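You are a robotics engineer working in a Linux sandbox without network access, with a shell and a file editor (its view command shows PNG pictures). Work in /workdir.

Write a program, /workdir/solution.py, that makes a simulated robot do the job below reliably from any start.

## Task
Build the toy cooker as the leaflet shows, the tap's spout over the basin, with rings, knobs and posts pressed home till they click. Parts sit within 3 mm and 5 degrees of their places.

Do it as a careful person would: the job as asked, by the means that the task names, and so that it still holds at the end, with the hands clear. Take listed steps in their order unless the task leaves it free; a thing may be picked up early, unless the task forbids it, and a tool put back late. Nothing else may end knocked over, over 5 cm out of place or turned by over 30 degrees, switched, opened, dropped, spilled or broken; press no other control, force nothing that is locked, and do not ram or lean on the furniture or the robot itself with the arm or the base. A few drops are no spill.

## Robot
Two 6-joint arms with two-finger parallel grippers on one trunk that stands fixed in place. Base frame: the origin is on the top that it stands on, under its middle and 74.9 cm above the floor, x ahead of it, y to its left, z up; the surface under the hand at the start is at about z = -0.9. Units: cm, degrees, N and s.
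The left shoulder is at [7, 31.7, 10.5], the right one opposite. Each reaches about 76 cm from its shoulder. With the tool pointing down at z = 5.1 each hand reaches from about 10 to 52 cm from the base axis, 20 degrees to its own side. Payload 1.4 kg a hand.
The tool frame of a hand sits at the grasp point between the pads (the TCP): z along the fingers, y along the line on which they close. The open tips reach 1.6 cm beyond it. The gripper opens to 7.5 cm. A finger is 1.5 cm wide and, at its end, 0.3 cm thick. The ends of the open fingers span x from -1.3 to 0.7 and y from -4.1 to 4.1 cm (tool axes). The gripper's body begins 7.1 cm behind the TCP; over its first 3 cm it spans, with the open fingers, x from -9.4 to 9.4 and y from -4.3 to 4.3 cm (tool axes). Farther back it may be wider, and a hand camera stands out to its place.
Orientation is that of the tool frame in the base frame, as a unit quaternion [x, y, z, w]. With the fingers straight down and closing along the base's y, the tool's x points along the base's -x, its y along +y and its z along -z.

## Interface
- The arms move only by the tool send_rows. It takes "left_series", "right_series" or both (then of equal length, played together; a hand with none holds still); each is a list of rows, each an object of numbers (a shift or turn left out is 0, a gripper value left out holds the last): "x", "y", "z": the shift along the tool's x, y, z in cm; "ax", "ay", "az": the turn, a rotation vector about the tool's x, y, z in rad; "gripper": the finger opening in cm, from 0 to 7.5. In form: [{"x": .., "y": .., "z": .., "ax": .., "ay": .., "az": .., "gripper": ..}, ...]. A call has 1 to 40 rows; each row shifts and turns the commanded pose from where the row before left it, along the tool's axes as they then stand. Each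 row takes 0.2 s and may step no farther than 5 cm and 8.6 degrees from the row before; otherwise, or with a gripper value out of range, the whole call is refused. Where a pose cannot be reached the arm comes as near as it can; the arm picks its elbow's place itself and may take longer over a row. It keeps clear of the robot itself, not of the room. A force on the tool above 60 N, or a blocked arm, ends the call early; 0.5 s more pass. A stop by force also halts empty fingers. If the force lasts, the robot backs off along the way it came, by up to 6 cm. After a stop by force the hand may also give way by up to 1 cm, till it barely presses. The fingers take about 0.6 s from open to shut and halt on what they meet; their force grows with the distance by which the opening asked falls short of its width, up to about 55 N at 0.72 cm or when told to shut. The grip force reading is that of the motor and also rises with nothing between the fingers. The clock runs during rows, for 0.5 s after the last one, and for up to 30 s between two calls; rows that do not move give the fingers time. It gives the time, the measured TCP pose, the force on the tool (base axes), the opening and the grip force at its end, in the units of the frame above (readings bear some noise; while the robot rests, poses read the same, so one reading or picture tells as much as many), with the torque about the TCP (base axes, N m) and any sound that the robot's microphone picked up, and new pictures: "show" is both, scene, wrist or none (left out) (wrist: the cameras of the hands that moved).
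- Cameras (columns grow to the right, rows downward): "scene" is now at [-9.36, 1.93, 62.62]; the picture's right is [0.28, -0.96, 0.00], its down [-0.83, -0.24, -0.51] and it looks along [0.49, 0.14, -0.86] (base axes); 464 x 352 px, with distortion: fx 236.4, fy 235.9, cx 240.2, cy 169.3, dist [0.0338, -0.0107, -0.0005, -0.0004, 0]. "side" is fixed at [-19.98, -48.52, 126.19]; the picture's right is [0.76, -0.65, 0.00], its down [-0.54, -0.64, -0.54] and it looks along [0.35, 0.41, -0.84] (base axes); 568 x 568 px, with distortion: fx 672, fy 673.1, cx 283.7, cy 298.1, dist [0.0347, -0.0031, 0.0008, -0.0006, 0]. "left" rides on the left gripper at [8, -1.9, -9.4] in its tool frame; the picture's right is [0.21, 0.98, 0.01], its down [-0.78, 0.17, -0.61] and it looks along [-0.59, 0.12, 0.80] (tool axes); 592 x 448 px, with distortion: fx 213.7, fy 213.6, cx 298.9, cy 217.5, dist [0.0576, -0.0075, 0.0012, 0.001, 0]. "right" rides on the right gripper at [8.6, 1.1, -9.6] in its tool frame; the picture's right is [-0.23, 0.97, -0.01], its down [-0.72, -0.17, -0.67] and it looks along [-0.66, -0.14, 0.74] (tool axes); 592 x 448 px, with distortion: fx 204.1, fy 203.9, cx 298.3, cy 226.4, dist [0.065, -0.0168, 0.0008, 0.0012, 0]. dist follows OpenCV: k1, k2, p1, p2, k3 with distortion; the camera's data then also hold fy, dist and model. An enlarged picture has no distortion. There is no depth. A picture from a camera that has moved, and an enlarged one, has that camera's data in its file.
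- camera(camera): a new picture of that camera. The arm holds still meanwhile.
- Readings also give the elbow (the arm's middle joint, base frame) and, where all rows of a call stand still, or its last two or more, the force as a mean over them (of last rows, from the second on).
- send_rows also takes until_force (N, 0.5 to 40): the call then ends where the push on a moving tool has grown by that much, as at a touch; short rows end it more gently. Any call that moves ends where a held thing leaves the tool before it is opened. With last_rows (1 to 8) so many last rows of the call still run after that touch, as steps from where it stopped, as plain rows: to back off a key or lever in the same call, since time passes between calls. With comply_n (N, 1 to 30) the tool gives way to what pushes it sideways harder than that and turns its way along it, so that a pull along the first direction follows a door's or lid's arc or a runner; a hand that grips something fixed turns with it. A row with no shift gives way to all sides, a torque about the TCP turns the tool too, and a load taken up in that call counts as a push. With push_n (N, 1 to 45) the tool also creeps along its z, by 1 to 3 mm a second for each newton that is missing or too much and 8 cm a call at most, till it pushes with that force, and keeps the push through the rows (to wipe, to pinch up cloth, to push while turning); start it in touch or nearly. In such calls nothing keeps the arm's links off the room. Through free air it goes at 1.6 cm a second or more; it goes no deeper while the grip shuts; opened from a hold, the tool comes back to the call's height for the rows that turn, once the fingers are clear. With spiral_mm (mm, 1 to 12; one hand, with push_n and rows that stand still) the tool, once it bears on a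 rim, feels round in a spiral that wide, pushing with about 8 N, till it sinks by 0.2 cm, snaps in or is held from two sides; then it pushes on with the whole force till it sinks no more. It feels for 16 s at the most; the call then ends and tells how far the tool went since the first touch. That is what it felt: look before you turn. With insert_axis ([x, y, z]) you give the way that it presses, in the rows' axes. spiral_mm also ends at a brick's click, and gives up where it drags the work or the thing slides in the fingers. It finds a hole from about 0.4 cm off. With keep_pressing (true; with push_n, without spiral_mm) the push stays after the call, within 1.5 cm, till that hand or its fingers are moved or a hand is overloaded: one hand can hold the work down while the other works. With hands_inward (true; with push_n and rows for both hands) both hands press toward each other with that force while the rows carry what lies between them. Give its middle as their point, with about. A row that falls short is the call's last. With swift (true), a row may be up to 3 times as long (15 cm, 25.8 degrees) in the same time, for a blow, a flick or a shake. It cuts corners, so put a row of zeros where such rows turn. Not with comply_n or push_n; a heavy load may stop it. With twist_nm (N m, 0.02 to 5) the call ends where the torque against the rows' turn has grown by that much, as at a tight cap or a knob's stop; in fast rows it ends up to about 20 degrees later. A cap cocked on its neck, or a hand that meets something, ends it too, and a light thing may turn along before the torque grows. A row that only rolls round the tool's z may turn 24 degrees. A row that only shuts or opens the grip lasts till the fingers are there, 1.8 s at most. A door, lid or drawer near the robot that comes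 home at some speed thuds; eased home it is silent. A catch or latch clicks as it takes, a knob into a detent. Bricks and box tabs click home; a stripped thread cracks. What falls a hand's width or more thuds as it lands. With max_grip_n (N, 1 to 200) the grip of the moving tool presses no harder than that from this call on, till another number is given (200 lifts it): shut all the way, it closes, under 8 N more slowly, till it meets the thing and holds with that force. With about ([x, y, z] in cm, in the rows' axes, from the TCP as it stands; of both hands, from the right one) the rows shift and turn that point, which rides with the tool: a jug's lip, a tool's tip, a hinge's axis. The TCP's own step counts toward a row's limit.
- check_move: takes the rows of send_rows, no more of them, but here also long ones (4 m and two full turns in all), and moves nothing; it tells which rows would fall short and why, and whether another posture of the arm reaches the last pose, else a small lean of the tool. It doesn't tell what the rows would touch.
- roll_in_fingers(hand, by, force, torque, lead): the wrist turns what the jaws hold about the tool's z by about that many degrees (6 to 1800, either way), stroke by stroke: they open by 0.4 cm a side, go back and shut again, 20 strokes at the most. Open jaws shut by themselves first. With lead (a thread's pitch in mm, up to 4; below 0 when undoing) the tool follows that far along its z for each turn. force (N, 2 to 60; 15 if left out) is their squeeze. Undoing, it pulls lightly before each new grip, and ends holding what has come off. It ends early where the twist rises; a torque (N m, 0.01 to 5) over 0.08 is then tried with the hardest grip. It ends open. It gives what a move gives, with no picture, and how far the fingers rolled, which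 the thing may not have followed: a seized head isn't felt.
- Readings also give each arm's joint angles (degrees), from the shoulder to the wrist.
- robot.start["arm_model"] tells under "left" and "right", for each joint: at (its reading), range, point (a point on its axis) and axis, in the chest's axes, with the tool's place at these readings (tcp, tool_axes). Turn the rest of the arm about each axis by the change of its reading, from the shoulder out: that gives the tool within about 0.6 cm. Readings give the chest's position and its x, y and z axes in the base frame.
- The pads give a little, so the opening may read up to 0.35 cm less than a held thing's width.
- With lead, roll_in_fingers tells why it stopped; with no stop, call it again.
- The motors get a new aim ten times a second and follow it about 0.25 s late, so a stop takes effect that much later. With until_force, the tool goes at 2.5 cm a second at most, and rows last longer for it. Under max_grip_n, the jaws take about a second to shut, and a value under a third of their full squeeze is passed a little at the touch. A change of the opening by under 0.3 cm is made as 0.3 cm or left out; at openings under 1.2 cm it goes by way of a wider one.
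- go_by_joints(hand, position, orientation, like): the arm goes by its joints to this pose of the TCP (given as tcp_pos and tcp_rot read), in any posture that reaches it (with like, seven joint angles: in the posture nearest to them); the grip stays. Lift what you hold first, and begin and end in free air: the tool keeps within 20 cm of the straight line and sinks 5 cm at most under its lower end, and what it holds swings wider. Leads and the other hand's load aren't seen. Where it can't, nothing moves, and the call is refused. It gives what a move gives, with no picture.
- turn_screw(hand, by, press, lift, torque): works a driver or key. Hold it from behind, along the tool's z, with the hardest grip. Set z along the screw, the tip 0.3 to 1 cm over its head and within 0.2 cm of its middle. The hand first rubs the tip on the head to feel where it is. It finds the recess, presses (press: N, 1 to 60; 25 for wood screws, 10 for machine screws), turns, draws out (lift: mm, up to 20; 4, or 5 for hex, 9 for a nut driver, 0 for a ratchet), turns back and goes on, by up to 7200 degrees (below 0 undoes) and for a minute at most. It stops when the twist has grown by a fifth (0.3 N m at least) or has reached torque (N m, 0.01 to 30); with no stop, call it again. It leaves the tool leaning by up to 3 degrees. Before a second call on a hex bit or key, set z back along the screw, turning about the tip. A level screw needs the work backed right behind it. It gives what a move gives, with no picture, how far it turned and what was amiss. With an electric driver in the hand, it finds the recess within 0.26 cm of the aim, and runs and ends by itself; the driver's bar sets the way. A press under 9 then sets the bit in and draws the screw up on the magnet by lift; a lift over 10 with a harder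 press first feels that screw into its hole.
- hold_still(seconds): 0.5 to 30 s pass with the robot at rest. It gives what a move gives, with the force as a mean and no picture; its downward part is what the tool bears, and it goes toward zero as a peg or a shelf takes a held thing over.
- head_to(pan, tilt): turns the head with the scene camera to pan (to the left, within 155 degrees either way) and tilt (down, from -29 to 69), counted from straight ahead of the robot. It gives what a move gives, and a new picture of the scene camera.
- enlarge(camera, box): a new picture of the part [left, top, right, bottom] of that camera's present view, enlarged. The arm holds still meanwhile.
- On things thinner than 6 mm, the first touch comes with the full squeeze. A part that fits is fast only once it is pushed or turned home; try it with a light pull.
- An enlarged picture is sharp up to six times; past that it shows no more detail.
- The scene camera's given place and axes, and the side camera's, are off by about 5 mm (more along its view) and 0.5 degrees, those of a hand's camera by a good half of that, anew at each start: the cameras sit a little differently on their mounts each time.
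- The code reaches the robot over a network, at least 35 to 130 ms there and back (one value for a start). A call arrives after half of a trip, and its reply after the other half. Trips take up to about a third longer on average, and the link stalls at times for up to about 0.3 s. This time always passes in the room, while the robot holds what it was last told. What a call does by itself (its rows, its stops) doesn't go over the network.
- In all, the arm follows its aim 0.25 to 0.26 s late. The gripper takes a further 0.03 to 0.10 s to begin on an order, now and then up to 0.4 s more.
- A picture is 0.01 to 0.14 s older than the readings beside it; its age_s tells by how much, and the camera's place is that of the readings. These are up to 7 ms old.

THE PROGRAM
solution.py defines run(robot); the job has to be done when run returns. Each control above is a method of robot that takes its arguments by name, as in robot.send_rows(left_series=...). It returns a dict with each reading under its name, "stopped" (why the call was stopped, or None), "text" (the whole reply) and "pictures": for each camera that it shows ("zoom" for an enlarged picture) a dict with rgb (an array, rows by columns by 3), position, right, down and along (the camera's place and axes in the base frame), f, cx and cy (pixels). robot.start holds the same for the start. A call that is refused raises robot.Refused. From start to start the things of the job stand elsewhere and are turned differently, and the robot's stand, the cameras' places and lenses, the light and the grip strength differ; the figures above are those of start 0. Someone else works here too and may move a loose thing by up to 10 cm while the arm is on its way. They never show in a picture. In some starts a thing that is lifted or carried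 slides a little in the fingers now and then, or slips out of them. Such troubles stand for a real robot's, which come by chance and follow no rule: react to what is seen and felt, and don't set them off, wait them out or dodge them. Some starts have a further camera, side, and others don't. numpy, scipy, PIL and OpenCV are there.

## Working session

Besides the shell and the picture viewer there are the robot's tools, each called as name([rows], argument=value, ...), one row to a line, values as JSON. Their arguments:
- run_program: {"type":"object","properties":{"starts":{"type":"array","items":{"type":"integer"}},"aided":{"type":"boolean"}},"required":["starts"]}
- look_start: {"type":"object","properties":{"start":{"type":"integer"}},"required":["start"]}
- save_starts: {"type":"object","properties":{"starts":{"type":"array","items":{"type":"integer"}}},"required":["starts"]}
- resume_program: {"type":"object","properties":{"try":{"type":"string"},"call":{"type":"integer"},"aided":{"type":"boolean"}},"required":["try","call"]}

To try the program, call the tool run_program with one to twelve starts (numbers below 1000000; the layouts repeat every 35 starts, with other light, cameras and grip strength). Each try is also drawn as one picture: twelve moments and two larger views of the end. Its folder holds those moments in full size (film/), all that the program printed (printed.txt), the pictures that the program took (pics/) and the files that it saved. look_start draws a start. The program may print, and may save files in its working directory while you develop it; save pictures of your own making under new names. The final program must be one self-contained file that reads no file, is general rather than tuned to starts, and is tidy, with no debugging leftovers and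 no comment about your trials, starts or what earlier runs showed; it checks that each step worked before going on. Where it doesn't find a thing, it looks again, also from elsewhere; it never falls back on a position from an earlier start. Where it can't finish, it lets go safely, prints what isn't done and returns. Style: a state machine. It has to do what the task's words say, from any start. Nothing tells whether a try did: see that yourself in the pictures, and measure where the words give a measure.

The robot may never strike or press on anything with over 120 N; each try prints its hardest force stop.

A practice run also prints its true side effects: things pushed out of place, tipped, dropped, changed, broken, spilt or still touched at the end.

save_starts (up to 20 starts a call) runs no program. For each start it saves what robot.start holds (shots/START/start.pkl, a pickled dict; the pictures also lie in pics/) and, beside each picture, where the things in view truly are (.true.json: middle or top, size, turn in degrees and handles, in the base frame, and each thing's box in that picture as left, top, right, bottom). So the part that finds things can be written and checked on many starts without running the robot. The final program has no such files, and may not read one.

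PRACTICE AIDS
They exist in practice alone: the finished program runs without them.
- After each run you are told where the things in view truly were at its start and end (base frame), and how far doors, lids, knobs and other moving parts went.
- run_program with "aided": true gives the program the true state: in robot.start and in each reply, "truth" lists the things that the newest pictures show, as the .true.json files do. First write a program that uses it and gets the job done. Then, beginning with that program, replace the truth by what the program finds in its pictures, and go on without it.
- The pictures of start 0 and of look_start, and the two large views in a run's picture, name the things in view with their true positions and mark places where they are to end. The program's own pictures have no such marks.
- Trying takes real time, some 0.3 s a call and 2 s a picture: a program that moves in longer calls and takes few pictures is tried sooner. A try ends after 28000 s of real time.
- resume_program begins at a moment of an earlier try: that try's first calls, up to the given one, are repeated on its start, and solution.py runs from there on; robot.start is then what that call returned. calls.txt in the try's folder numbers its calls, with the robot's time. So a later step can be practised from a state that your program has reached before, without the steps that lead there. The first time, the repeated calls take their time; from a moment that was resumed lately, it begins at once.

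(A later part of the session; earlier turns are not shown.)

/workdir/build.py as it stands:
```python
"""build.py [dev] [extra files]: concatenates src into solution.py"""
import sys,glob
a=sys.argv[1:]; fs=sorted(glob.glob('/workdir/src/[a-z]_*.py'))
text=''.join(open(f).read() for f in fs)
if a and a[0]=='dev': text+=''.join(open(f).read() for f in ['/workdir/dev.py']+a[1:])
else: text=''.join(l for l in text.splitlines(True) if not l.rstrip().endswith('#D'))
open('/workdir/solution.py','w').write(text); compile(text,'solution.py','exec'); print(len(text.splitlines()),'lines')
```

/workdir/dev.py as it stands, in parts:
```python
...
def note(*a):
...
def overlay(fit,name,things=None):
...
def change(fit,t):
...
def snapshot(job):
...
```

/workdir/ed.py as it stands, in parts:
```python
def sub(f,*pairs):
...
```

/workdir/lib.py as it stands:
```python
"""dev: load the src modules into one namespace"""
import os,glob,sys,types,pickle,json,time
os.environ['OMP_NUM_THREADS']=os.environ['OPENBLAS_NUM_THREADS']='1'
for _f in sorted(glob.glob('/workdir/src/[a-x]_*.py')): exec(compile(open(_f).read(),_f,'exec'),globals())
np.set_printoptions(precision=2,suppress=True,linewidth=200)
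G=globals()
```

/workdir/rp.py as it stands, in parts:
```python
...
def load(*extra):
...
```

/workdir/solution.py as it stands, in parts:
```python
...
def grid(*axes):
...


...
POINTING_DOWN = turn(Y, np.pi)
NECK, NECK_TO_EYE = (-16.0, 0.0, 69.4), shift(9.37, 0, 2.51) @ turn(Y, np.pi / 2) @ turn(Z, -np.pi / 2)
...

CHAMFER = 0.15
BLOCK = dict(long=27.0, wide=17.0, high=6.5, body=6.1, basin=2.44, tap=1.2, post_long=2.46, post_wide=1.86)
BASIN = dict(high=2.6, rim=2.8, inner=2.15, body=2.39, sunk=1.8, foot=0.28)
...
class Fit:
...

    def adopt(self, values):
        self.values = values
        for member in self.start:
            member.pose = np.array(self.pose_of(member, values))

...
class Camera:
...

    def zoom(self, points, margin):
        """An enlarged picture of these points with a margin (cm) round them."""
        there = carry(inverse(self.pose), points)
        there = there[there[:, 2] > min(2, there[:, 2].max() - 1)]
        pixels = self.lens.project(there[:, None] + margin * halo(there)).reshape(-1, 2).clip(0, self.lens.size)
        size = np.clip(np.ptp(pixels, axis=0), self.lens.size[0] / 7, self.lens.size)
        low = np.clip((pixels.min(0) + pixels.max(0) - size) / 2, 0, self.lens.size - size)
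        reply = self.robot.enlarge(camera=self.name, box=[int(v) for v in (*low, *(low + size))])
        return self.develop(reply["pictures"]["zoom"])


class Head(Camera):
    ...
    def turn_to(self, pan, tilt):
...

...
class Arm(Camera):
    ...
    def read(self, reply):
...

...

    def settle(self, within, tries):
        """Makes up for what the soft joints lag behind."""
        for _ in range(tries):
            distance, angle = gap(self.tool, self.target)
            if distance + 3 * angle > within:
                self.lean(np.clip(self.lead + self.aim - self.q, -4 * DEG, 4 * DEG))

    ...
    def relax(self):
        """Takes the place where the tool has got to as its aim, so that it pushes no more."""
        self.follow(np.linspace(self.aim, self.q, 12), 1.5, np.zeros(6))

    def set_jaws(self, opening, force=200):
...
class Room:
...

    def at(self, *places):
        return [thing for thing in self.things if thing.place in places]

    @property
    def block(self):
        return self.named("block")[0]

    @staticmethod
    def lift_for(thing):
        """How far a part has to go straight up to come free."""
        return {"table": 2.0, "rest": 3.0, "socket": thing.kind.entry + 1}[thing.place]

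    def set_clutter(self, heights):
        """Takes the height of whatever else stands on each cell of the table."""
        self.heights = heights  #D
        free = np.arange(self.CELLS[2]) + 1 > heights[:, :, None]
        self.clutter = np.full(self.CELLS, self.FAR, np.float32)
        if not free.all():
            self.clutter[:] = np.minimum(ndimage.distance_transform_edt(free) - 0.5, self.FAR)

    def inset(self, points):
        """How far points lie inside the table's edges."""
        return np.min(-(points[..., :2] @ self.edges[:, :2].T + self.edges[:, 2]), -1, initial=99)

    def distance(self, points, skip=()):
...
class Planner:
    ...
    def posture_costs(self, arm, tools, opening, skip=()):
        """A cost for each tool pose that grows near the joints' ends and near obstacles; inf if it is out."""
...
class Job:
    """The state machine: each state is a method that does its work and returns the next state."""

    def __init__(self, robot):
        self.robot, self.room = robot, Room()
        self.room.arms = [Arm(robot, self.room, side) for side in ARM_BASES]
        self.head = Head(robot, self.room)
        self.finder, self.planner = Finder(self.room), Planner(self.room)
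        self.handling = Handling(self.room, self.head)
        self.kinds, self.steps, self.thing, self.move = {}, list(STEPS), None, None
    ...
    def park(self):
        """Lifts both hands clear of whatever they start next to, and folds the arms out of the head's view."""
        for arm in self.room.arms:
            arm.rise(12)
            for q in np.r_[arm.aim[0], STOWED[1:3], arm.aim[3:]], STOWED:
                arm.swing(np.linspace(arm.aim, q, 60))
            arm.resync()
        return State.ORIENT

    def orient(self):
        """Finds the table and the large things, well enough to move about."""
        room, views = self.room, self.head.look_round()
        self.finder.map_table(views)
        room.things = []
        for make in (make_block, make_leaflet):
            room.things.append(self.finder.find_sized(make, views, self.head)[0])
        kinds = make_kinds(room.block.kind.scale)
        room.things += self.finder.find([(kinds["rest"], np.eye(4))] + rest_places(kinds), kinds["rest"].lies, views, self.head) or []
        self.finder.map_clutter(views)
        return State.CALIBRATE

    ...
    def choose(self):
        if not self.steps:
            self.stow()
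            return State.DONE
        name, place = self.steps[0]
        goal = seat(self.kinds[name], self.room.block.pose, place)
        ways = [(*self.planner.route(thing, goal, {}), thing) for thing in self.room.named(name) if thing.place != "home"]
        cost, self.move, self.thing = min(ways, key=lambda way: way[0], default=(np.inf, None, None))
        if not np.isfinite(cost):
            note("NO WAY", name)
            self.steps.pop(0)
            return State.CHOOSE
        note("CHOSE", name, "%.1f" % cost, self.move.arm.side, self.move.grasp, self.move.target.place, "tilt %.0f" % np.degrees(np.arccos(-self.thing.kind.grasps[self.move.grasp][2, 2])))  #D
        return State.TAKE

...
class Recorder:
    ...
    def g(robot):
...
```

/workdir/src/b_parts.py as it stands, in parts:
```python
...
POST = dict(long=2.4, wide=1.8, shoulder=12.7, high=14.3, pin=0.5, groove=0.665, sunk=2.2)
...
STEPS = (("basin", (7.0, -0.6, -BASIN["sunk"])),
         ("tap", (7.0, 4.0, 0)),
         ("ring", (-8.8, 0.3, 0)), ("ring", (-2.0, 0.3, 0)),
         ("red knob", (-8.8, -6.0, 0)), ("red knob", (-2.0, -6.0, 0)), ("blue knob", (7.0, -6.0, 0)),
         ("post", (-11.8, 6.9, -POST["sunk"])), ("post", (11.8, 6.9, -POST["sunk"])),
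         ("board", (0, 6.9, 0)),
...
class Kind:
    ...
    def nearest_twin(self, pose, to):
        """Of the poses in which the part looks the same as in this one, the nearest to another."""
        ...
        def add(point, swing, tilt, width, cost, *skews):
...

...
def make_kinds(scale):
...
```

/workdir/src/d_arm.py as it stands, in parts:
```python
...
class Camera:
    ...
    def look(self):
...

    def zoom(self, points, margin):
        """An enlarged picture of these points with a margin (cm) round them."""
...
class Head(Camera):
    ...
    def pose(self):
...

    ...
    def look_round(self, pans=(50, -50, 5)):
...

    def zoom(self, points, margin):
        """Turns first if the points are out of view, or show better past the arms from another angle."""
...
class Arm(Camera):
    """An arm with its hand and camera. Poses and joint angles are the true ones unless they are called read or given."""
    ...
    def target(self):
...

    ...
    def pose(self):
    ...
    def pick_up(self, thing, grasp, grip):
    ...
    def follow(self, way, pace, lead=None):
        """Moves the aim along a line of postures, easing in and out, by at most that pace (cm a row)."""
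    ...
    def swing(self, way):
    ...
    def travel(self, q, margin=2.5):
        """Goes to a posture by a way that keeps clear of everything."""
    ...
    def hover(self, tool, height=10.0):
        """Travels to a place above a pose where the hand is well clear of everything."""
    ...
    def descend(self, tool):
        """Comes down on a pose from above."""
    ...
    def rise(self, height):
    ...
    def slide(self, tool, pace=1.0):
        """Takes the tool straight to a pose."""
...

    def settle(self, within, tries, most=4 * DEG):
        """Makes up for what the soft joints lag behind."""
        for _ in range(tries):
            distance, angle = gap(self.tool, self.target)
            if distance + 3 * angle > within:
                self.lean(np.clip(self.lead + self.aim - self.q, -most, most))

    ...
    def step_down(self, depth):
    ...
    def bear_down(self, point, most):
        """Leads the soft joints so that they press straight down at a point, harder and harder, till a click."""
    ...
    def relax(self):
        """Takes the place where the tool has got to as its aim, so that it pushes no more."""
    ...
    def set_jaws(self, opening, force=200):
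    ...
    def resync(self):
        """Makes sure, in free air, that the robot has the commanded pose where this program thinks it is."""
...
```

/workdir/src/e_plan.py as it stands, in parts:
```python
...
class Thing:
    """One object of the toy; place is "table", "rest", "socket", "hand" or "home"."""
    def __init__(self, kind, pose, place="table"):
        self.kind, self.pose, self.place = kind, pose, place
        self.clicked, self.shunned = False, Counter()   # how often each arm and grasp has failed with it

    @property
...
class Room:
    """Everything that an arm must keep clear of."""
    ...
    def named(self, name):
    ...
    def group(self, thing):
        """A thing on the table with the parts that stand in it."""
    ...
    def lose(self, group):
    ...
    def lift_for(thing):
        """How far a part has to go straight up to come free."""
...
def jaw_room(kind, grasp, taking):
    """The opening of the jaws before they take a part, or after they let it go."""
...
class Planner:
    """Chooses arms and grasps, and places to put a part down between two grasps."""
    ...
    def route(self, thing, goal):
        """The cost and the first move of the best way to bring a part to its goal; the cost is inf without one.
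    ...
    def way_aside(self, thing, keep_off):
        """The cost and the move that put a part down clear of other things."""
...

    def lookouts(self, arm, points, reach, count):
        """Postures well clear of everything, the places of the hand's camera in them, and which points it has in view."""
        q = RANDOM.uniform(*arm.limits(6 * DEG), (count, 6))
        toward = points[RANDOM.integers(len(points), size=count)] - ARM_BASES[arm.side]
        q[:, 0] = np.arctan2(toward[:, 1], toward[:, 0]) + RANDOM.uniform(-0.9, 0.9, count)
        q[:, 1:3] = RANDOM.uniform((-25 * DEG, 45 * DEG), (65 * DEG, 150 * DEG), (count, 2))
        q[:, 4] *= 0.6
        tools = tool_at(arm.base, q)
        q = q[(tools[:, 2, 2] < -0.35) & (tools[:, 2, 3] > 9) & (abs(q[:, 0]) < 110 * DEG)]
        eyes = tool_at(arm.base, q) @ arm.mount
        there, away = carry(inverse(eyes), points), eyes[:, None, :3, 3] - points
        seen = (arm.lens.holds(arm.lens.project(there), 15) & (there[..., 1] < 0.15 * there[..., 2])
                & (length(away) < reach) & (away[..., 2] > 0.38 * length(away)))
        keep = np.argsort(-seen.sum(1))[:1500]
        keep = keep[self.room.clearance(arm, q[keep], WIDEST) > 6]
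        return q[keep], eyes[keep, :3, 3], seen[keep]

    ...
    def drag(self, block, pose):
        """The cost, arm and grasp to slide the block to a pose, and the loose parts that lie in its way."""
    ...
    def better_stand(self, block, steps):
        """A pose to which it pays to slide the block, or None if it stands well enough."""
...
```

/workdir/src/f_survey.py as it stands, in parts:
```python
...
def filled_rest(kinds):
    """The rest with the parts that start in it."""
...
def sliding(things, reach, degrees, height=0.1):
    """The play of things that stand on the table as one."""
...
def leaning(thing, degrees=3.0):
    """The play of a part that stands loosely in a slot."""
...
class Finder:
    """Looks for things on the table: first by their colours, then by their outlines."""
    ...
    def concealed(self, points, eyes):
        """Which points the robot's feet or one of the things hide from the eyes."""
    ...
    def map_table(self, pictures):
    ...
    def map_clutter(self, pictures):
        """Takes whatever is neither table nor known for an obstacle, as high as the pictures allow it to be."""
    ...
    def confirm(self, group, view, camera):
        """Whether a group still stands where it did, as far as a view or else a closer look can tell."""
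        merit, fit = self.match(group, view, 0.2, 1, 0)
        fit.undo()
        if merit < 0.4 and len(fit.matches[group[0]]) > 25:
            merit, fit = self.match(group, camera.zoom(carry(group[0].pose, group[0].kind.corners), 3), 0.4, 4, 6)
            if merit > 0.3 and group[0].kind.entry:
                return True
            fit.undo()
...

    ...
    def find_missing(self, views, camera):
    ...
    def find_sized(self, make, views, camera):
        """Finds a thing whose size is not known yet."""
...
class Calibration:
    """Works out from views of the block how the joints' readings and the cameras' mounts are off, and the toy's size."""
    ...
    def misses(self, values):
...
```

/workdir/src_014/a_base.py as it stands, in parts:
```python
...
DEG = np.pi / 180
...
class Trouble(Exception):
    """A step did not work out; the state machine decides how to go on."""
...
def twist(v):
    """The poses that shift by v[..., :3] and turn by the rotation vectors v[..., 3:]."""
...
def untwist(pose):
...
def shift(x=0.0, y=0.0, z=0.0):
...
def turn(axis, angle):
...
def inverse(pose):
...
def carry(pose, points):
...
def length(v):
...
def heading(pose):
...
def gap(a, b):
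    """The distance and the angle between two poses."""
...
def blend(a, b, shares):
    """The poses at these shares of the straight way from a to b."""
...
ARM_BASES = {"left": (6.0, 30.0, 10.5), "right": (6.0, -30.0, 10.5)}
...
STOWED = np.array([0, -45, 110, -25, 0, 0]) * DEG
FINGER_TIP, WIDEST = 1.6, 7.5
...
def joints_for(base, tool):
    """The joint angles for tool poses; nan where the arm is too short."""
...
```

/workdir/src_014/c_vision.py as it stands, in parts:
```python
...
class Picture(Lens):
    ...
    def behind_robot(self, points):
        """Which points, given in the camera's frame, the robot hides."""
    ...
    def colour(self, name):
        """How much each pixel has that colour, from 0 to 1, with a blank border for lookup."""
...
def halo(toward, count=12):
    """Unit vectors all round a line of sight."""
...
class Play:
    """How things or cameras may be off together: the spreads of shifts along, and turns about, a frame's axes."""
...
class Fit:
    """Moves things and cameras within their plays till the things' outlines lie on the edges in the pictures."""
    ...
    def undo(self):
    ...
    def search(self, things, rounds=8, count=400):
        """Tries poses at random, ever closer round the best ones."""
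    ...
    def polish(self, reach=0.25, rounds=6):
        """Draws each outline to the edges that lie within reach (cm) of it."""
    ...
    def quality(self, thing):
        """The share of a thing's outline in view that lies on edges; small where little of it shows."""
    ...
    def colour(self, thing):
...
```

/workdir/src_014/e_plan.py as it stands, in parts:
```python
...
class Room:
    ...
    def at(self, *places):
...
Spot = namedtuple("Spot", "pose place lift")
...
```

```bash
cd /workdir && cat > src/g_hands.py <<'E'


# ---------------------------------------------------------------- handling the parts

def misfit(thing, pose):
    """How far a part is off a pose: sideways, upward, and by what angle."""
    miss = untwist(inverse(pose) @ thing.kind.nearest_twin(thing.pose, pose))
    return length(miss[:2]), miss[2], length(miss[3:])


class Handling:
    """The skills of the hands, each of which measures before it acts and checks what it did."""

    def __init__(self, room, head):
        self.room, self.head = room, head

    def block_plays(self, frame, reach=0.25):
        built = self.room.group(self.room.block)
        return [Play(built, frame, 0.1, 0.15), sliding(built, reach, 3 * reach, 0)]

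    # -- taking a part

    def locate(self, arm, thing):
        """Measures, from close by, a thing that is to be taken."""
        room = self.room
        anchor = thing if thing.place == "table" else room.named("rest")[0] if thing.place == "rest" else room.block
        things = room.group(anchor) if thing.place == "rest" else list(dict.fromkeys([anchor, thing]))
        pictures = [arm.zoom(carry(thing.pose, thing.kind.corners), 2.0)] + [arm.look() for _ in things[1:2]]
        for doubt in (1, 3):
            if thing.place == "socket":
                plays = self.block_plays(arm.tool, 0.25 * doubt) + [leaning(thing, doubt)]
            else:
                plays = [sliding(room.group(anchor), 0.45 * doubt, 20 * doubt / anchor.kind.radius, 0.15)]
                plays += [leaning(other, 1.5) for other in things[1:]]
            fit = Fit(pictures, things, plays, room.things).search(things, 6 + doubt).search([thing], 5).polish()
            note("locate", thing.kind.name, "q %.2f c %.2f" % (fit.quality(thing), fit.colour(thing)), change(fit, thing)); overlay(fit, "%03d_locate" % pictures[0].call)  #D
            if fit.quality(thing) > 0.55 - 0.07 * doubt and fit.colour(thing) > 0.05:
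                return
            fit.undo()
        room.lose(room.group(anchor))
        raise Trouble(f"the {thing.kind.name} is not where it was")

    def grasp(self, arm, thing, grasp):
        """Brings the open fingers round a thing, measuring it twice on the way, and shuts them."""
        hold = thing.kind.grasps[grasp]
        arm.set_jaws(jaw_room(thing.kind, grasp, True))
        arm.hover(thing.pose @ hold @ shift(z=-3.5))
        self.locate(arm, thing)
        arm.descend(thing.pose @ hold @ shift(z=-3.5))
        arm.slide(thing.pose @ hold @ shift(z=-2))
        arm.settle(0.15, 1)
        self.locate(arm, thing)
        arm.slide(thing.pose @ hold)
        arm.settle(0.1, 3)
        note("at grasp", untwist(inverse(thing.pose @ hold) @ arm.tool) / np.repeat((1, DEG), 3))  #D
        if gap(arm.tool, arm.target)[0] > 0.6:
            raise Trouble(f"the fingers do not get down to the {thing.kind.name}")
        arm.set_jaws(0, thing.kind.squeeze)
        note("width", arm.opening, "%.2f" % thing.kind.widths[grasp], untwist(inverse(thing.pose @ hold) @ arm.tool) / np.repeat((1, DEG), 3))  #D

    def take(self, thing, move):
        arm, kind, thing.pose = move.arm, thing.kind, move.source
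        self.grasp(arm, thing, move.grasp)
        if not -0.45 < arm.opening - kind.widths[move.grasp] < 0.45 or arm.opening < 0.15:
            raise Trouble(f"the fingers did not get hold of the {kind.name}")
        miss = untwist(inverse(arm.tool) @ thing.pose @ kind.grasps[move.grasp]) * (1, 0, 1, 0, 1, 0)
        lift, grasp = self.room.lift_for(thing), kind.settles[move.grasp]
        arm.pick_up(thing, grasp, twist(miss) @ inverse(kind.grasps[grasp]))
        arm.slide(shift(z=lift) @ arm.target, 0.6)
        arm.rise(2)

    def open_up(self, arm):
        arm.set_jaws(arm.opening + 1.2)
        arm.slide(arm.target @ shift(z=-4))

    def let_go(self, arm, place):
        arm.load.place, arm.load = place, None
        self.open_up(arm)

    def withdraw(self, arm):
        """Frees an arm from whatever it was at, and finds out whether it still holds its part."""
        thing = arm.load
        if thing:
            arm.set_jaws(0, thing.kind.squeeze)
            if arm.has_lost_load:
                thing.place, arm.load = "table", None
                self.room.lose([thing])
        arm.relax()
        if not thing:
            self.open_up(arm)
        arm.rise(4)
        arm.resync()

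    def slide_block(self, arm, grasp, pose):
        """Pinches the block by a wall of the basin's hole and slides it to a pose, watching where it goes."""
        block = self.room.block
        self.grasp(arm, block, grasp)
        if arm.opening < 2.5:
            raise Trouble("the fingers did not get hold of the block")
        distance, angle = gap(block.pose, pose)
        stages = int(distance / 4 + angle / (14 * DEG)) + 1
        for goal in blend(block.pose, pose, np.minimum(np.arange(1, stages + 4) / stages, 1)):
            goal[2, 3], before = block.pose[2, 3], arm.tool
            way = blend(block.pose, goal, np.linspace(0.1, 1, 10)) @ inverse(block.pose) @ arm.target
            arm.follow(joints_for(arm.base, way), 0.7)
            moved = arm.tool @ inverse(before) @ block.pose
            block.pose = shift(*moved[:2, 3], goal[2, 3]) @ turn(Z, heading(moved))
            self.locate(arm, block)
            note("drag", untwist(inverse(goal) @ block.pose)[[0, 1, 5]] / (1, 1, DEG), untwist(inverse(arm.target) @ arm.tool) / np.repeat((1, DEG), 3), arm.opening, arm.force)  #D
            if np.dot(gap(block.pose, pose), (1, 15)) < 1.5:
                break
        arm.relax()
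        self.open_up(arm)
        self.locate(arm, block)

    # -- putting it down

    def guides(self, kind):
        """The parts on the block that take a part of this kind."""
        return [post for post in self.room.named("post") if post.place == "home" and kind.name in ("board", "plank")]

    def seat_for(self, kind, on_block):
        """Where a part has to go, which for the board and the plank follows the tops of the posts."""
        block, posts = self.room.block, self.guides(kind)
        if len(posts) < 2:
            return block.pose @ on_block
        left, right = sorted(((inverse(block.pose) @ post.pose @ shift(z=POST["shoulder"] * kind.scale))[:3, 3]
                              for post in posts), key=lambda top: top[0])
        middle = shift(*(left + right)[:2] / 2) @ turn(Z, np.arctan2(*(right - left)[1::-1]))
        return block.pose @ middle @ shift(*-on_block[:2, 3]) @ on_block

    def measure(self, arm, thing, on_block):
        """Measures the block, and a part in the hand or on the block, in the same pictures."""
        room, kind, guides = self.room, thing.kind, self.guides(thing.kind)
        near = np.vstack([carry(pose, kind.corners) for pose in (thing.pose, room.block.pose @ on_block)])
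        pictures = [arm.look(), arm.zoom(near[near[:, 2] < near[:, 2].min() + 13], 1.5), self.head.zoom(near, 3)]
        for doubt in (1, 4):
            plays = self.block_plays(arm.tool, 0.15 + 0.1 * doubt) + [leaning(post, 0.4) for post in guides]
            plays.append(Play(pictures[-1:], room.block.pose, 0.25, 0.3))
            if thing.place == "hand":
                plays.append(Play([thing], arm.tool, (0.15 * doubt, 0.06, 0.15 * doubt), (0.8, 2.5 * doubt, 0.8)))
            else:
                plays.append(Play([thing], thing.pose @ shift(z=kind.entry / 2), doubt * np.array([0.1, 0.1, 0.3]),
                                  1.5 * doubt))
            fit = Fit(pictures, [room.block, thing] + guides, plays, room.things)
            fit.search([room.block], 6).search([thing], 5 + doubt).polish(0.15)
            note("measure q %.2f %.2f n %d %d" % (fit.quality(room.block), fit.quality(thing), len(fit.matches[room.block]), len(fit.matches[thing])), "blk", change(fit, room.block), "part", change(fit, thing)); overlay(fit, "%03d_measure" % pictures[0].call)  #D
            if fit.quality(room.block) > 0.5 and (fit.quality(thing) > 0.5 or doubt > 1):
                if thing.place == "hand":
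                    arm.grip = inverse(arm.tool) @ thing.pose
                return misfit(thing, self.seat_for(kind, on_block))
            fit.undo()
        room.lose(room.group(room.block))
        raise Trouble("the block is not where it was")

    def put_down(self, arm, pose, place="table"):
        thing = arm.load
        arm.hover(shift(z=3) @ pose @ inverse(arm.grip))
        arm.descend(shift(z=2) @ pose @ inverse(arm.grip))
        for _ in range(8):
            if arm.held_up < 0.45:
                arm.step_down(np.clip(thing.pose[2, 3] - pose[2, 3], 0.35, 0.8))
        self.let_go(arm, place)
        thing.pose = pose

    def enter(self, arm, seat):
        """Lowers the part onto its seat, the more slowly the more it strays; tells whether it went in."""
        thing, mouth = arm.load, shift(z=arm.load.kind.entry) @ seat
        feet = thing.kind.corners[:8] * (not thing.kind.round, 0, 0)
        arm.slide(shift(z=0.95) @ mouth @ inverse(arm.grip), 0.4)
        for _ in range(26):
            height = thing.pose[2, 3] - mouth[2, 3]
            astray = length((carry(thing.pose, feet) - carry(mouth, feet))[:, :2]).max() > 0.08
            note("  enter", untwist(inverse(mouth) @ thing.pose) / np.repeat((1, DEG), 3), "%.2f" % arm.held_up, arm.force)  #D
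            if height < -0.45 or arm.held_up > 1.3:
                break
            arm.step_down(0.3 if height < 0.1 else 0.07 if astray else 0.18)
        return height < -0.45

    def push_home(self, arm, on_block, clicks):
        """Lowers the part, and presses it if it has to click; tells whether it is far enough in to be let go."""
        thing, kind, seat = arm.load, arm.load.kind, self.room.block.pose @ on_block
        for _ in range(30):
            height = thing.pose[2, 3] - seat[2, 3] - kind.drop
            note("  lower", untwist(inverse(seat) @ thing.pose) / np.repeat((1, DEG), 3), "%.2f" % arm.held_up, arm.force)  #D
            if height < 0 or arm.held_up > 1.4 or arm.clicks > clicks:
                break
            arm.step_down(np.clip(height, 0.3, 0.8))
        if kind.clicks and arm.clicks == clicks:
            arm.bear_down(thing.pose[:3, 3], CLICK_FORCE)
        arm.relax()
        thing.clicked = arm.clicks > clicks
        return thing.clicked or all(np.less(self.measure(arm, thing, on_block), (0.35, kind.drop + 0.6, 6 * DEG)))

    def insert(self, arm, on_block, place):
        """Puts the part in at a pose on the block; where it does not go in, it is tried a little to each side."""
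        thing, kind, above = arm.load, arm.load.kind, shift(z=arm.load.kind.entry + 1.1)
        arm.hover(above @ self.seat_for(kind, on_block) @ inverse(arm.grip), 4)
        self.measure(arm, thing, on_block)
        for aside in [(0, 0)] * 2 + list(0.16 * halo(np.array([0, 0, 1.0]), 5)[:, :2]):
            arm.descend(above @ self.seat_for(kind, on_block) @ inverse(arm.grip))
            self.measure(arm, thing, on_block)
            seat, clicks = self.seat_for(kind, on_block), arm.clicks
            if self.enter(arm, shift(*aside) @ seat) and self.push_home(arm, on_block, clicks):
                self.let_go(arm, place)
                thing.pose = self.seat_for(kind, on_block)
                return
            arm.relax()
            arm.slide(shift(z=(above @ seat - thing.pose)[2, 3]) @ arm.target)
            arm.rise(1)
        raise Trouble(f"the {kind.name} does not go in")

    def press(self, arm, thing, tool):
        """Presses a part down with the shut fingers, which touch it at that pose."""
        clicks = arm.clicks
        arm.set_jaws(0)
        arm.hover(shift(z=1.5) @ tool, 4)
        arm.descend(shift(z=1.5) @ tool)
        for _ in range(16):
            if arm.held_up < 1.0:
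                arm.step_down(0.4)
        arm.bear_down((arm.tool @ shift(z=FINGER_TIP))[:3, 3], CLICK_FORCE if thing.kind.clicks else 12)
        thing.clicked |= arm.clicks > clicks
        arm.relax()
        arm.rise(4)
E
cat > src/z_job.py <<'E'


# ---------------------------------------------------------------- the job

State = Enum("State", "PARK ORIENT CALIBRATE SURVEY EXPLORE ARRANGE CHOOSE TAKE PLACE CHECK PRESS RECOVER GIVE_UP DONE")


class Job:
    """The state machine: each state is a method that does its work and returns the next state."""
    PATIENCE = 8                                        # troubles in one step before the job is given up

    def __init__(self, robot):
        self.robot, self.room = robot, Room()
        self.room.arms = [Arm(robot, self.room, side) for side in ARM_BASES]
        self.head = Head(robot, self.room)
        self.finder, self.planner = Finder(self.room), Planner(self.room)
        self.handling = Handling(self.room, self.head)
        self.kinds, self.views, self.steps, self.troubles = {}, [], list(STEPS), 0
        self.stand, self.slides = None, 0               # where the block is to be slid, and how often it has been
        self.thing, self.move, self.on_block, self.presses = None, None, None, 0
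        self.state = State.PARK

    def run(self):
        while self.state is not State.DONE:
            snapshot(self)  #D
            try:
                self.state = getattr(self, self.state.name.lower())()
            except (Trouble, self.robot.Refused) as trouble:
                note("TROUBLE", trouble)  #D
                print(f"{self.state.name.lower()}: {str(trouble)[:100]}")
                self.troubles += 1
                if self.state in (State.TAKE, State.PLACE, State.CHECK):
                    self.thing.shunned[self.move.arm, self.move.grasp] += 1
                self.state = State.RECOVER if self.troubles < self.PATIENCE else State.GIVE_UP

    def stow(self, but=None):
        """Folds the empty arms out of the way; one that holds a part waits over where it took it."""
        for arm in self.room.arms:
            if arm is not but and not arm.stowed:
                if arm.load:
                    arm.hover(shift(z=4) @ arm.load.origin.pose @ inverse(arm.grip))
                else:
                    arm.rise(3)
                    arm.travel(STOWED)

    # -- getting to know the place

    def park(self):
        """Lifts both hands clear of whatever they start next to, and folds the arms out of the head's view."""
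        for arm in self.room.arms:
            arm.rise(12)
            for q in np.r_[arm.aim[0], STOWED[1:3], arm.aim[3:]], STOWED:
                arm.swing(np.linspace(arm.aim, q, 60))
            arm.resync()
        return State.ORIENT

    def orient(self):
        """Finds the table and the large things, well enough to move about."""
        room, finder = self.room, self.finder
        self.stow()
        views = self.head.look_round()
        finder.map_table(views)
        room.things = []
        for make in (make_block, make_leaflet):
            finder.find_sized(make, views, self.head)
        room.missing = [filled_rest(make_kinds(room.block.kind.scale))]
        finder.find_missing(views, self.head)
        finder.map_clutter(views)
        return State.CALIBRATE

    def calibrate(self):
        """Looks at the block from many sides to learn how far the readings are off, and how large the toy is."""
        room, head, block = self.room, self.head, self.room.block
        calibration = Calibration(room, head, block)
        calibration.add(head, head.zoom(block.corners, 2), 0.3, 0.3)
        for arm in room.arms:
            for q in calibration.postures(arm, self.planner, 10):
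                arm.travel(q, 5)
                seen = len(calibration.sightings[arm])
                picture = arm.look() if seen < 2 else arm.zoom(block.corners, 2.5)
                if not calibration.add(arm, picture, 0.4 + 1.6 / (seen + 1), 0.8 + 2.7 / (seen + 1)):
                    arm.travel(STOWED, 5)
                    calibration.check(0, 0)
            arm.travel(STOWED, 5)
            if len(calibration.sightings[arm]) < 7:
                raise Trouble(f"the {arm.side} hand's camera has not seen the block often enough")
        for pan, tilt in (40, 10), (-40, 10), (0, -15):
            calibration.check(pan, tilt)
        for arm in room.arms: note(arm.side, arm.offsets / DEG, arm.mount_error[:3], untwist(inverse(arm.given_base) @ arm.base) / np.repeat((1, DEG), 3), arm.backlash / DEG)  #D
        note("chi", (calibration.misses(calibration.values)[len(calibration.values):].reshape(-1, 6) ** 2).sum(1).round(0), "L", block.kind.scale * 27, room.table)  #D
        self.kinds = make_kinds(block.kind.scale)
        room.things, self.finder.refuted = [block], []
        room.missing = [filled_rest(self.kinds)] + [[Thing(self.kinds[name], np.eye(4))] for name, _ in STEPS
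                                                    if name not in ("post", "board")]
        return State.SURVEY

    def survey(self):
        """Checks that everything still is where it was, and looks for what is missing."""
        room, finder = self.room, self.finder
        self.stow()
        self.views = self.head.look_round([5])
        for thing in room.at("table"):
            if thing.kind.name in self.kinds and not finder.confirm(room.group(thing), self.views[0], self.head):
                room.lose(room.group(thing))
        if room.missing:
            self.views += self.head.look_round([50, -50])
            if not room.named("leaflet"):
                finder.map_table(self.views)
                finder.find_sized(make_leaflet, self.views, self.head)
            finder.find_missing(self.views, self.head)
            finder.map_clutter(self.views)
        return State.EXPLORE if room.missing else State.ARRANGE

    def explore(self):
        """Looks for what is still missing with the hands' cameras, first where the head cannot see."""
        room, finder, lookouts = self.room, self.finder, []
        cells = finder.cells(3.5) + (0, 0, 0.5)
        unseen = np.where(finder.concealed(cells, self.views[0].pose[None, :3, 3])
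                          | self.views[0].behind_robot(carry(inverse(self.views[0].pose), cells)), 1, 0.05)
        for arm in room.arms:
            if not arm.load:
                postures, eyes, seen = self.planner.lookouts(arm, cells, 42, 1500)
                rows, columns = seen.nonzero()
                seen[rows, columns] = ~finder.concealed(cells[columns], eyes[rows])
                lookouts += [(arm, q, row) for q, row in zip(postures, seen)]
        for _ in range(12):
            if room.missing and lookouts:
                arm, q, seen = max(lookouts, key=lambda lookout: unseen @ lookout[2])
                unseen[seen] *= 0.03
                self.stow(but=arm)
                arm.travel(q, 5)
                finder.find_missing([arm.look()], arm)
        finder.map_clutter(self.views)
        finder.refuted = []
        return State.ARRANGE

    def arrange(self):
        """Slides the bare block to where the arms can build on it, once the small parts are out of its way."""
        room, block = self.room, self.room.block
        if room.at("home", "socket", "hand") or self.slides >= 3:
            return State.CHOOSE
        if self.stand is None:
            self.stand = self.planner.better_stand(block, self.steps)
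        if self.stand is None:
            return State.CHOOSE
        cost, arm, grasp, aside = self.planner.drag(block, self.stand)
        note("STAND", (self.stand - block.pose)[:2, 3], "%.0f" % np.degrees(heading(inverse(block.pose) @ self.stand)), cost, grasp, [t.kind.name for t in aside])  #D
        if aside:
            self.thing = aside[0]
            way = [Thing(block.kind, pose) for pose in blend(block.pose, self.stand, np.linspace(0, 1, 5))]
            cost, self.move = self.planner.way_aside(self.thing, way)
            if np.isfinite(cost):
                return State.TAKE
        stand, self.stand, self.slides = self.stand, None, self.slides + 1
        if np.isfinite(cost):
            self.stow(but=arm)
            self.handling.slide_block(arm, grasp, stand)
        return State.SURVEY

    # -- one step of the leaflet

    def choose(self):
        """Picks the part, the arm and the grasp for the next step."""
        if not self.steps:
            self.stow()
            print("The cooker is built.")
            return State.DONE
        room, (name, place) = self.room, self.steps[0]
        goal = seat(self.kinds[name], room.block.pose, place)
        for thing in room.at("hand"):
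            cost, self.move = self.planner.route(thing, goal) if thing.kind.name == name else (np.inf, self.move)
            if not np.isfinite(cost) or (thing.origin.place == "table" and self.troubles % 2 == 0):
                self.move = self.planner.way_aside(thing, [])[1] or self.move._replace(target=thing.origin)
            return State.PLACE
        ways = [(*self.planner.route(thing, goal), thing) for thing in room.named(name) if thing.place != "home"]
        cost, self.move, self.thing = min(ways, key=lambda way: (way[2].place != "socket", way[0]),
                                          default=(np.inf, None, None))
        if not np.isfinite(cost):
            raise Trouble(f"the {name} is out of reach" if ways else f"the {name} is not to be found")
        note("CHOSE", name, "%.1f" % cost, self.move.arm.side, self.move.grasp, self.move.target.place, "tilt %.0f" % np.degrees(np.arccos(-self.thing.kind.grasps[self.move.grasp][2, 2])))  #D
        return State.TAKE

    def take(self):
        self.stow(but=self.move.arm)
        self.thing.origin = Spot(self.move.source, self.thing.place, 0)
        self.handling.take(self.thing, self.move)
        return State.PLACE

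    def place(self):
        arm, spot = self.move.arm, self.move.target
        if spot.place in ("table", "rest"):
            self.handling.put_down(arm, spot.pose, spot.place)
        else:
            self.handling.insert(arm, self.on_block, spot.place)
        self.presses = 0
        return State.CHECK if spot.place == "home" else State.SURVEY

    def check(self):
        """Measures how the part sits, and decides whether it needs pressing or has to be put in anew."""
        thing = self.thing
        aside, height, angle = self.handling.measure(self.move.arm, thing, self.on_block)
        note("SEATED", thing.kind.name, "%.2f %.2f %.1f" % (aside, height, angle / DEG), thing.clicked)  #D
        straight = aside < 0.28 and angle < 4.5 * DEG
        if thing.clicked or (straight and height < 0.22 and (self.presses == 2 or not thing.kind.clicks)):
            self.steps.pop(0)
            self.troubles = 0
            return State.SURVEY
        if straight and self.presses < 2:
            return State.PRESS
        thing.place = "socket"
        raise Trouble(f"the {thing.kind.name} does not sit right")

    def press(self):
        self.presses += 1
        tool = self.planner.pressing(self.move.arm, self.thing)
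        if tool is not None:
            self.handling.press(self.move.arm, self.thing, tool)
        return State.CHECK

    # -- when something has gone wrong

    def recover(self):
        for arm in self.room.arms:
            if not arm.stowed:
                self.handling.withdraw(arm)
        self.finder.refuted = []
        return State.SURVEY if self.kinds else State.ORIENT

    def give_up(self):
        try:
            for arm in self.room.arms:
                if arm.load:
                    self.handling.withdraw(arm)
                if arm.load:
                    self.handling.put_down(arm, *arm.load.origin[:2])
            self.stow()
        except (Trouble, self.robot.Refused) as trouble:
            print(f"The hands could not be cleared: {trouble}")
        print("Not put in:", ", ".join(name for name, _ in self.steps))
        return State.DONE


def run(robot):
    Job(robot).run()
E
```

```text
(no output)
```

```bash
cd /workdir && ./py <<'E'
from ed import *
sub('d','def settle(self, within, tries, most=4 * DEG):','def settle(self, within, tries):','self.aim - self.q, -most, most))','self.aim - self.q, -4 * DEG, 4 * DEG))',
'''        self.follow(np.linspace(self.aim, self.q, 12), 1.5, np.zeros(6))
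''','''        for _ in range(2):
            self.follow(np.linspace(self.aim, self.q, 12), 1.5, np.zeros(6))
''',
'''    def zoom(self, points, margin):
        """Turns first if the points are out of view, or show better past the arms from another angle."""
        x, y, z = points.mean(0) - NECK
        angles = grid(np.arctan2(y, x) / DEG + np.array([0, 15, -15, 30, -30, 45, -45, 60, -60]),
                      np.arctan2(-z, np.hypot(x, y)) / DEG + np.array([0, 15])).clip((-150, 0), (150, 68))
''','''    @staticmethod
    def angles_for(point, aside):
        """The pan and tilt, in degrees, that look past a point by that much."""
        x, y, z = point - NECK
        return (np.degrees([np.arctan2(y, x), np.arctan2(-z, np.hypot(x, y))]) + aside).clip((-150, 0), (150, 68))

    def zoom(self, points, margin):
        """Turns first if the points are out of view, or show better past the arms from another angle."""
        angles = self.angles_for(points.mean(0), grid((0, 15, -15, 30, -30, 45, -45, 60, -60), (0, 15)))
''')
sub('b','CHAMFER = 0.15\n','CHAMFER, CLICK_FORCE = 0.15, 48                         # the hardest push for a click, in N\n')
sub('e','''        self.clicked, self.shunned = False, Counter()   # how often each arm and grasp has failed with it
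''','''        self.clicked, self.origin = False, None         # origin is the spot from which it was last taken
        self.shunned = Counter()                        # how often each arm and grasp has failed with it

    @property
    def corners(self):
        return carry(self.pose, self.kind.corners)
''','''    def lookouts(self''','''    def pressing(self, arm, thing):
        """The pose in which shut fingers best touch the top of a part; None if there is none."""
        top = shift(*(thing.pose @ shift(z=thing.kind.corners[:, 2].max()))[:3, 3])
        swings, tilts = grid(np.arange(0, 360, 15), np.arange(0, 51, 10)).T * DEG
        tools = top @ turn(Z, swings) @ turn(Y, -tilts) @ POINTING_DOWN @ shift(-0.6 * (tilts > 0), 0, -FINGER_TIP)
        costs = 2 * tilts + np.maximum(*[self.posture_costs(arm, shift(z=z) @ tools, 0.0, [thing]) for z in (2, -1)])
        return tools[costs.argmin()] if np.isfinite(costs).any() else None

    def lookouts(self''')
sub('f','''    def adopt(self, values):
        own = values[5:17]''','''    def check(self, pan, tilt):
        """Adds a view of the head, turned by that much from the block, which must not have moved meanwhile."""
        self.head.turn_to(*self.head.angles_for(self.block.middle, (pan, tilt)))
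        if not self.add(self.head, self.head.zoom(self.block.corners, 2), 0.5, 0.5):
            raise Trouble("the block is not where it was")

    def adopt(self, values):
        own = values[5:17]''','camera.zoom(carry(group[0].pose, group[0].kind.corners), 3)','camera.zoom(group[0].corners, 3)')
sub('g','arm.zoom(carry(thing.pose, thing.kind.corners), 2.0)','arm.zoom(thing.corners, 2.0)')
sub('z','''        calibration.add(head, head.zoom(block.corners, 2), 0.3, 0.3)
''','''        calibration.check(0, 0)
''','room, head, block = self.room, self.head, self.room.block\n        calibration = Calibration(room, head, block)','room, block = self.room, self.room.block\n        calibration = Calibration(room, self.head, block)',
'''self.move._replace(target=thing.origin)
''','''self.move._replace(target=thing.origin)
            self.on_block = inverse(room.block.pose) @ self.move.target.pose
''','''        return State.TAKE

    def take(self):''','''        self.on_block = inverse(room.block.pose) @ self.move.target.pose
        return State.TAKE

    def take(self):''')
E
cat > x2.py <<'E'
_ji=Job.__init__
def _j(s,robot):
    _ji(s,robot)
    if round(robot.start['left_tcp_pos'][0]*100) in LATE: del s.steps[:7]
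Job.__init__=_j
E
./py <<'E'
import pickle
print('LATE=',[round(pickle.load(open(f'shots/{s}/start.pkl','rb'))['left_tcp_pos'][0]*100) for s in (12,22)],file=open('x2.py','a'))
E
cat x2.py | tail -1; python3 build.py dev x2.py; python3 -m pyflakes solution.py 2>&1 | head; cat tmv.py; cat runs/014_start12/printed.txt | tail -5
```

```text
LATE= [3972, 3973]
2282 lines
python3.13: No module named pyflakes
"""tmv.py rundir: when did things move (aided truth)"""
from rp import *
L=readlog(sys.argv[1]); last={}
for i,(n,k,r) in enumerate(L):
    T=r.get('truth')
    if not T: continue
    if isinstance(T,dict): T=T.get('things',T)
    for t in T:
        nm=t['name']; c=np.array(t['centre']); prev=last.setdefault(nm,[])
        if not any(np.abs(c-p).max()<0.15 for p in prev):
            if i>0: print(i,n,nm,c,t.get('yaw'),t.get('tilt'))
            elif 'rest' in nm or 'tap' in nm: print(i,nm,c,t.get('yaw'))
            prev.append(c)
```

```bash
cd /workdir && cat > x2.py <<'E'
START=int(os.getcwd().split('start')[-1]) if 'start' in os.getcwd() else -1
_ji=Job.__init__
def _j(s,robot):
    _ji(s,robot)
    if START in (12,22): del s.steps[:7]
Job.__init__=_j
STOP=lambda job: START in (5,4,27) and len(job.steps)<10
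E
cat > lint.py <<'E'
"""undefined globals, unknown attributes, unused defs, long lines"""
import ast,builtins,sys,re,symtable
src=open('solution.py').read(); top=symtable.symtable(src,'s','exec'); G={s.get_name() for s in top.get_symbols() if s.is_assigned() or s.is_imported() or s.is_namespace()}
def walk(t):
    for s in t.get_symbols():
        if s.is_global() and s.is_referenced() and s.get_name() not in G and not hasattr(builtins,s.get_name()): print('undefined',s.get_name(),'in',t.get_name())
        if t is not top and t.get_type()=='function' and s.is_local() and s.is_assigned() and not s.is_referenced() and not s.get_name().startswith('_') and not any(s.get_name() in [x.get_name() for x in c.get_symbols() if x.is_free()] for c in t.get_children()): print('unused local',s.get_name(),'in',t.get_name())
    for c in t.get_children(): walk(c)
walk(top)
main=src.split('DEV ONLY')[0]
for n in set(re.findall(r'def (\w+)',main))|{g for g in G if g.isupper()}:
    if len(re.findall(r'\b'+n+r'\b',main))==1 and n.upper() not in main: print('unused',n)
    elif n.isupper() and len(re.findall(r'\b'+n+r'\b',main))==1: print('unused',n)
for i,l in enumerate(main.split('\n')):
    if len(l)>120 and not l.endswith('#D'): print('long',i+1,len(l))
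E
python3 build.py dev x2.py; python3 lint.py; python3 rp.py runs/014_start12 | tail -12 | cut -c1-200
```

```text
2283 lines
unused local z in hand_balls
unused local x in hand_balls
unused local finger in hand_hulls
unused local middle in finish
unused local view in covered
unused local greens in colour
unused local xx in edges
unused local xy in edges
unused local yy in edges
unused local owners in polish
unused local met in polish
unused local along in follow
unused local name in rough_costs
unused local tools in drag
unused local scale in filled_rest
unused local cells in top_view
unused local known in candidates
unused local poses in candidates
unused local c in _add
unused local n in true_things
unused local k in true_things
undefined RESUME in run
undefined PATCH in run
long 502 128
long 774 121
long 868 121
long 1363 122
long 1510 123
long 1628 123
long 1641 121
END 15 head_to vs enlarge
[0 0] == PARK
[8 0] == ORIENT
[12 1] SIZED block 0.81 [(array([29.17, -3.73]), np.float64(0.978))]
[13 2] SIZED leaflet 0.62 [(array([ 61.27, -15.48]), np.float64(0.937))]
[14 3]   look rest [38.2  26.92] 0.78
[14 3] FOUND rest [37.62 27.28] 0.78 [0. 0. 1.]
[14 4] == CALIBRATE
```

```bash
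cd /workdir && sed -i '/unused local/d' lint.py
```

```text
(no output)
```

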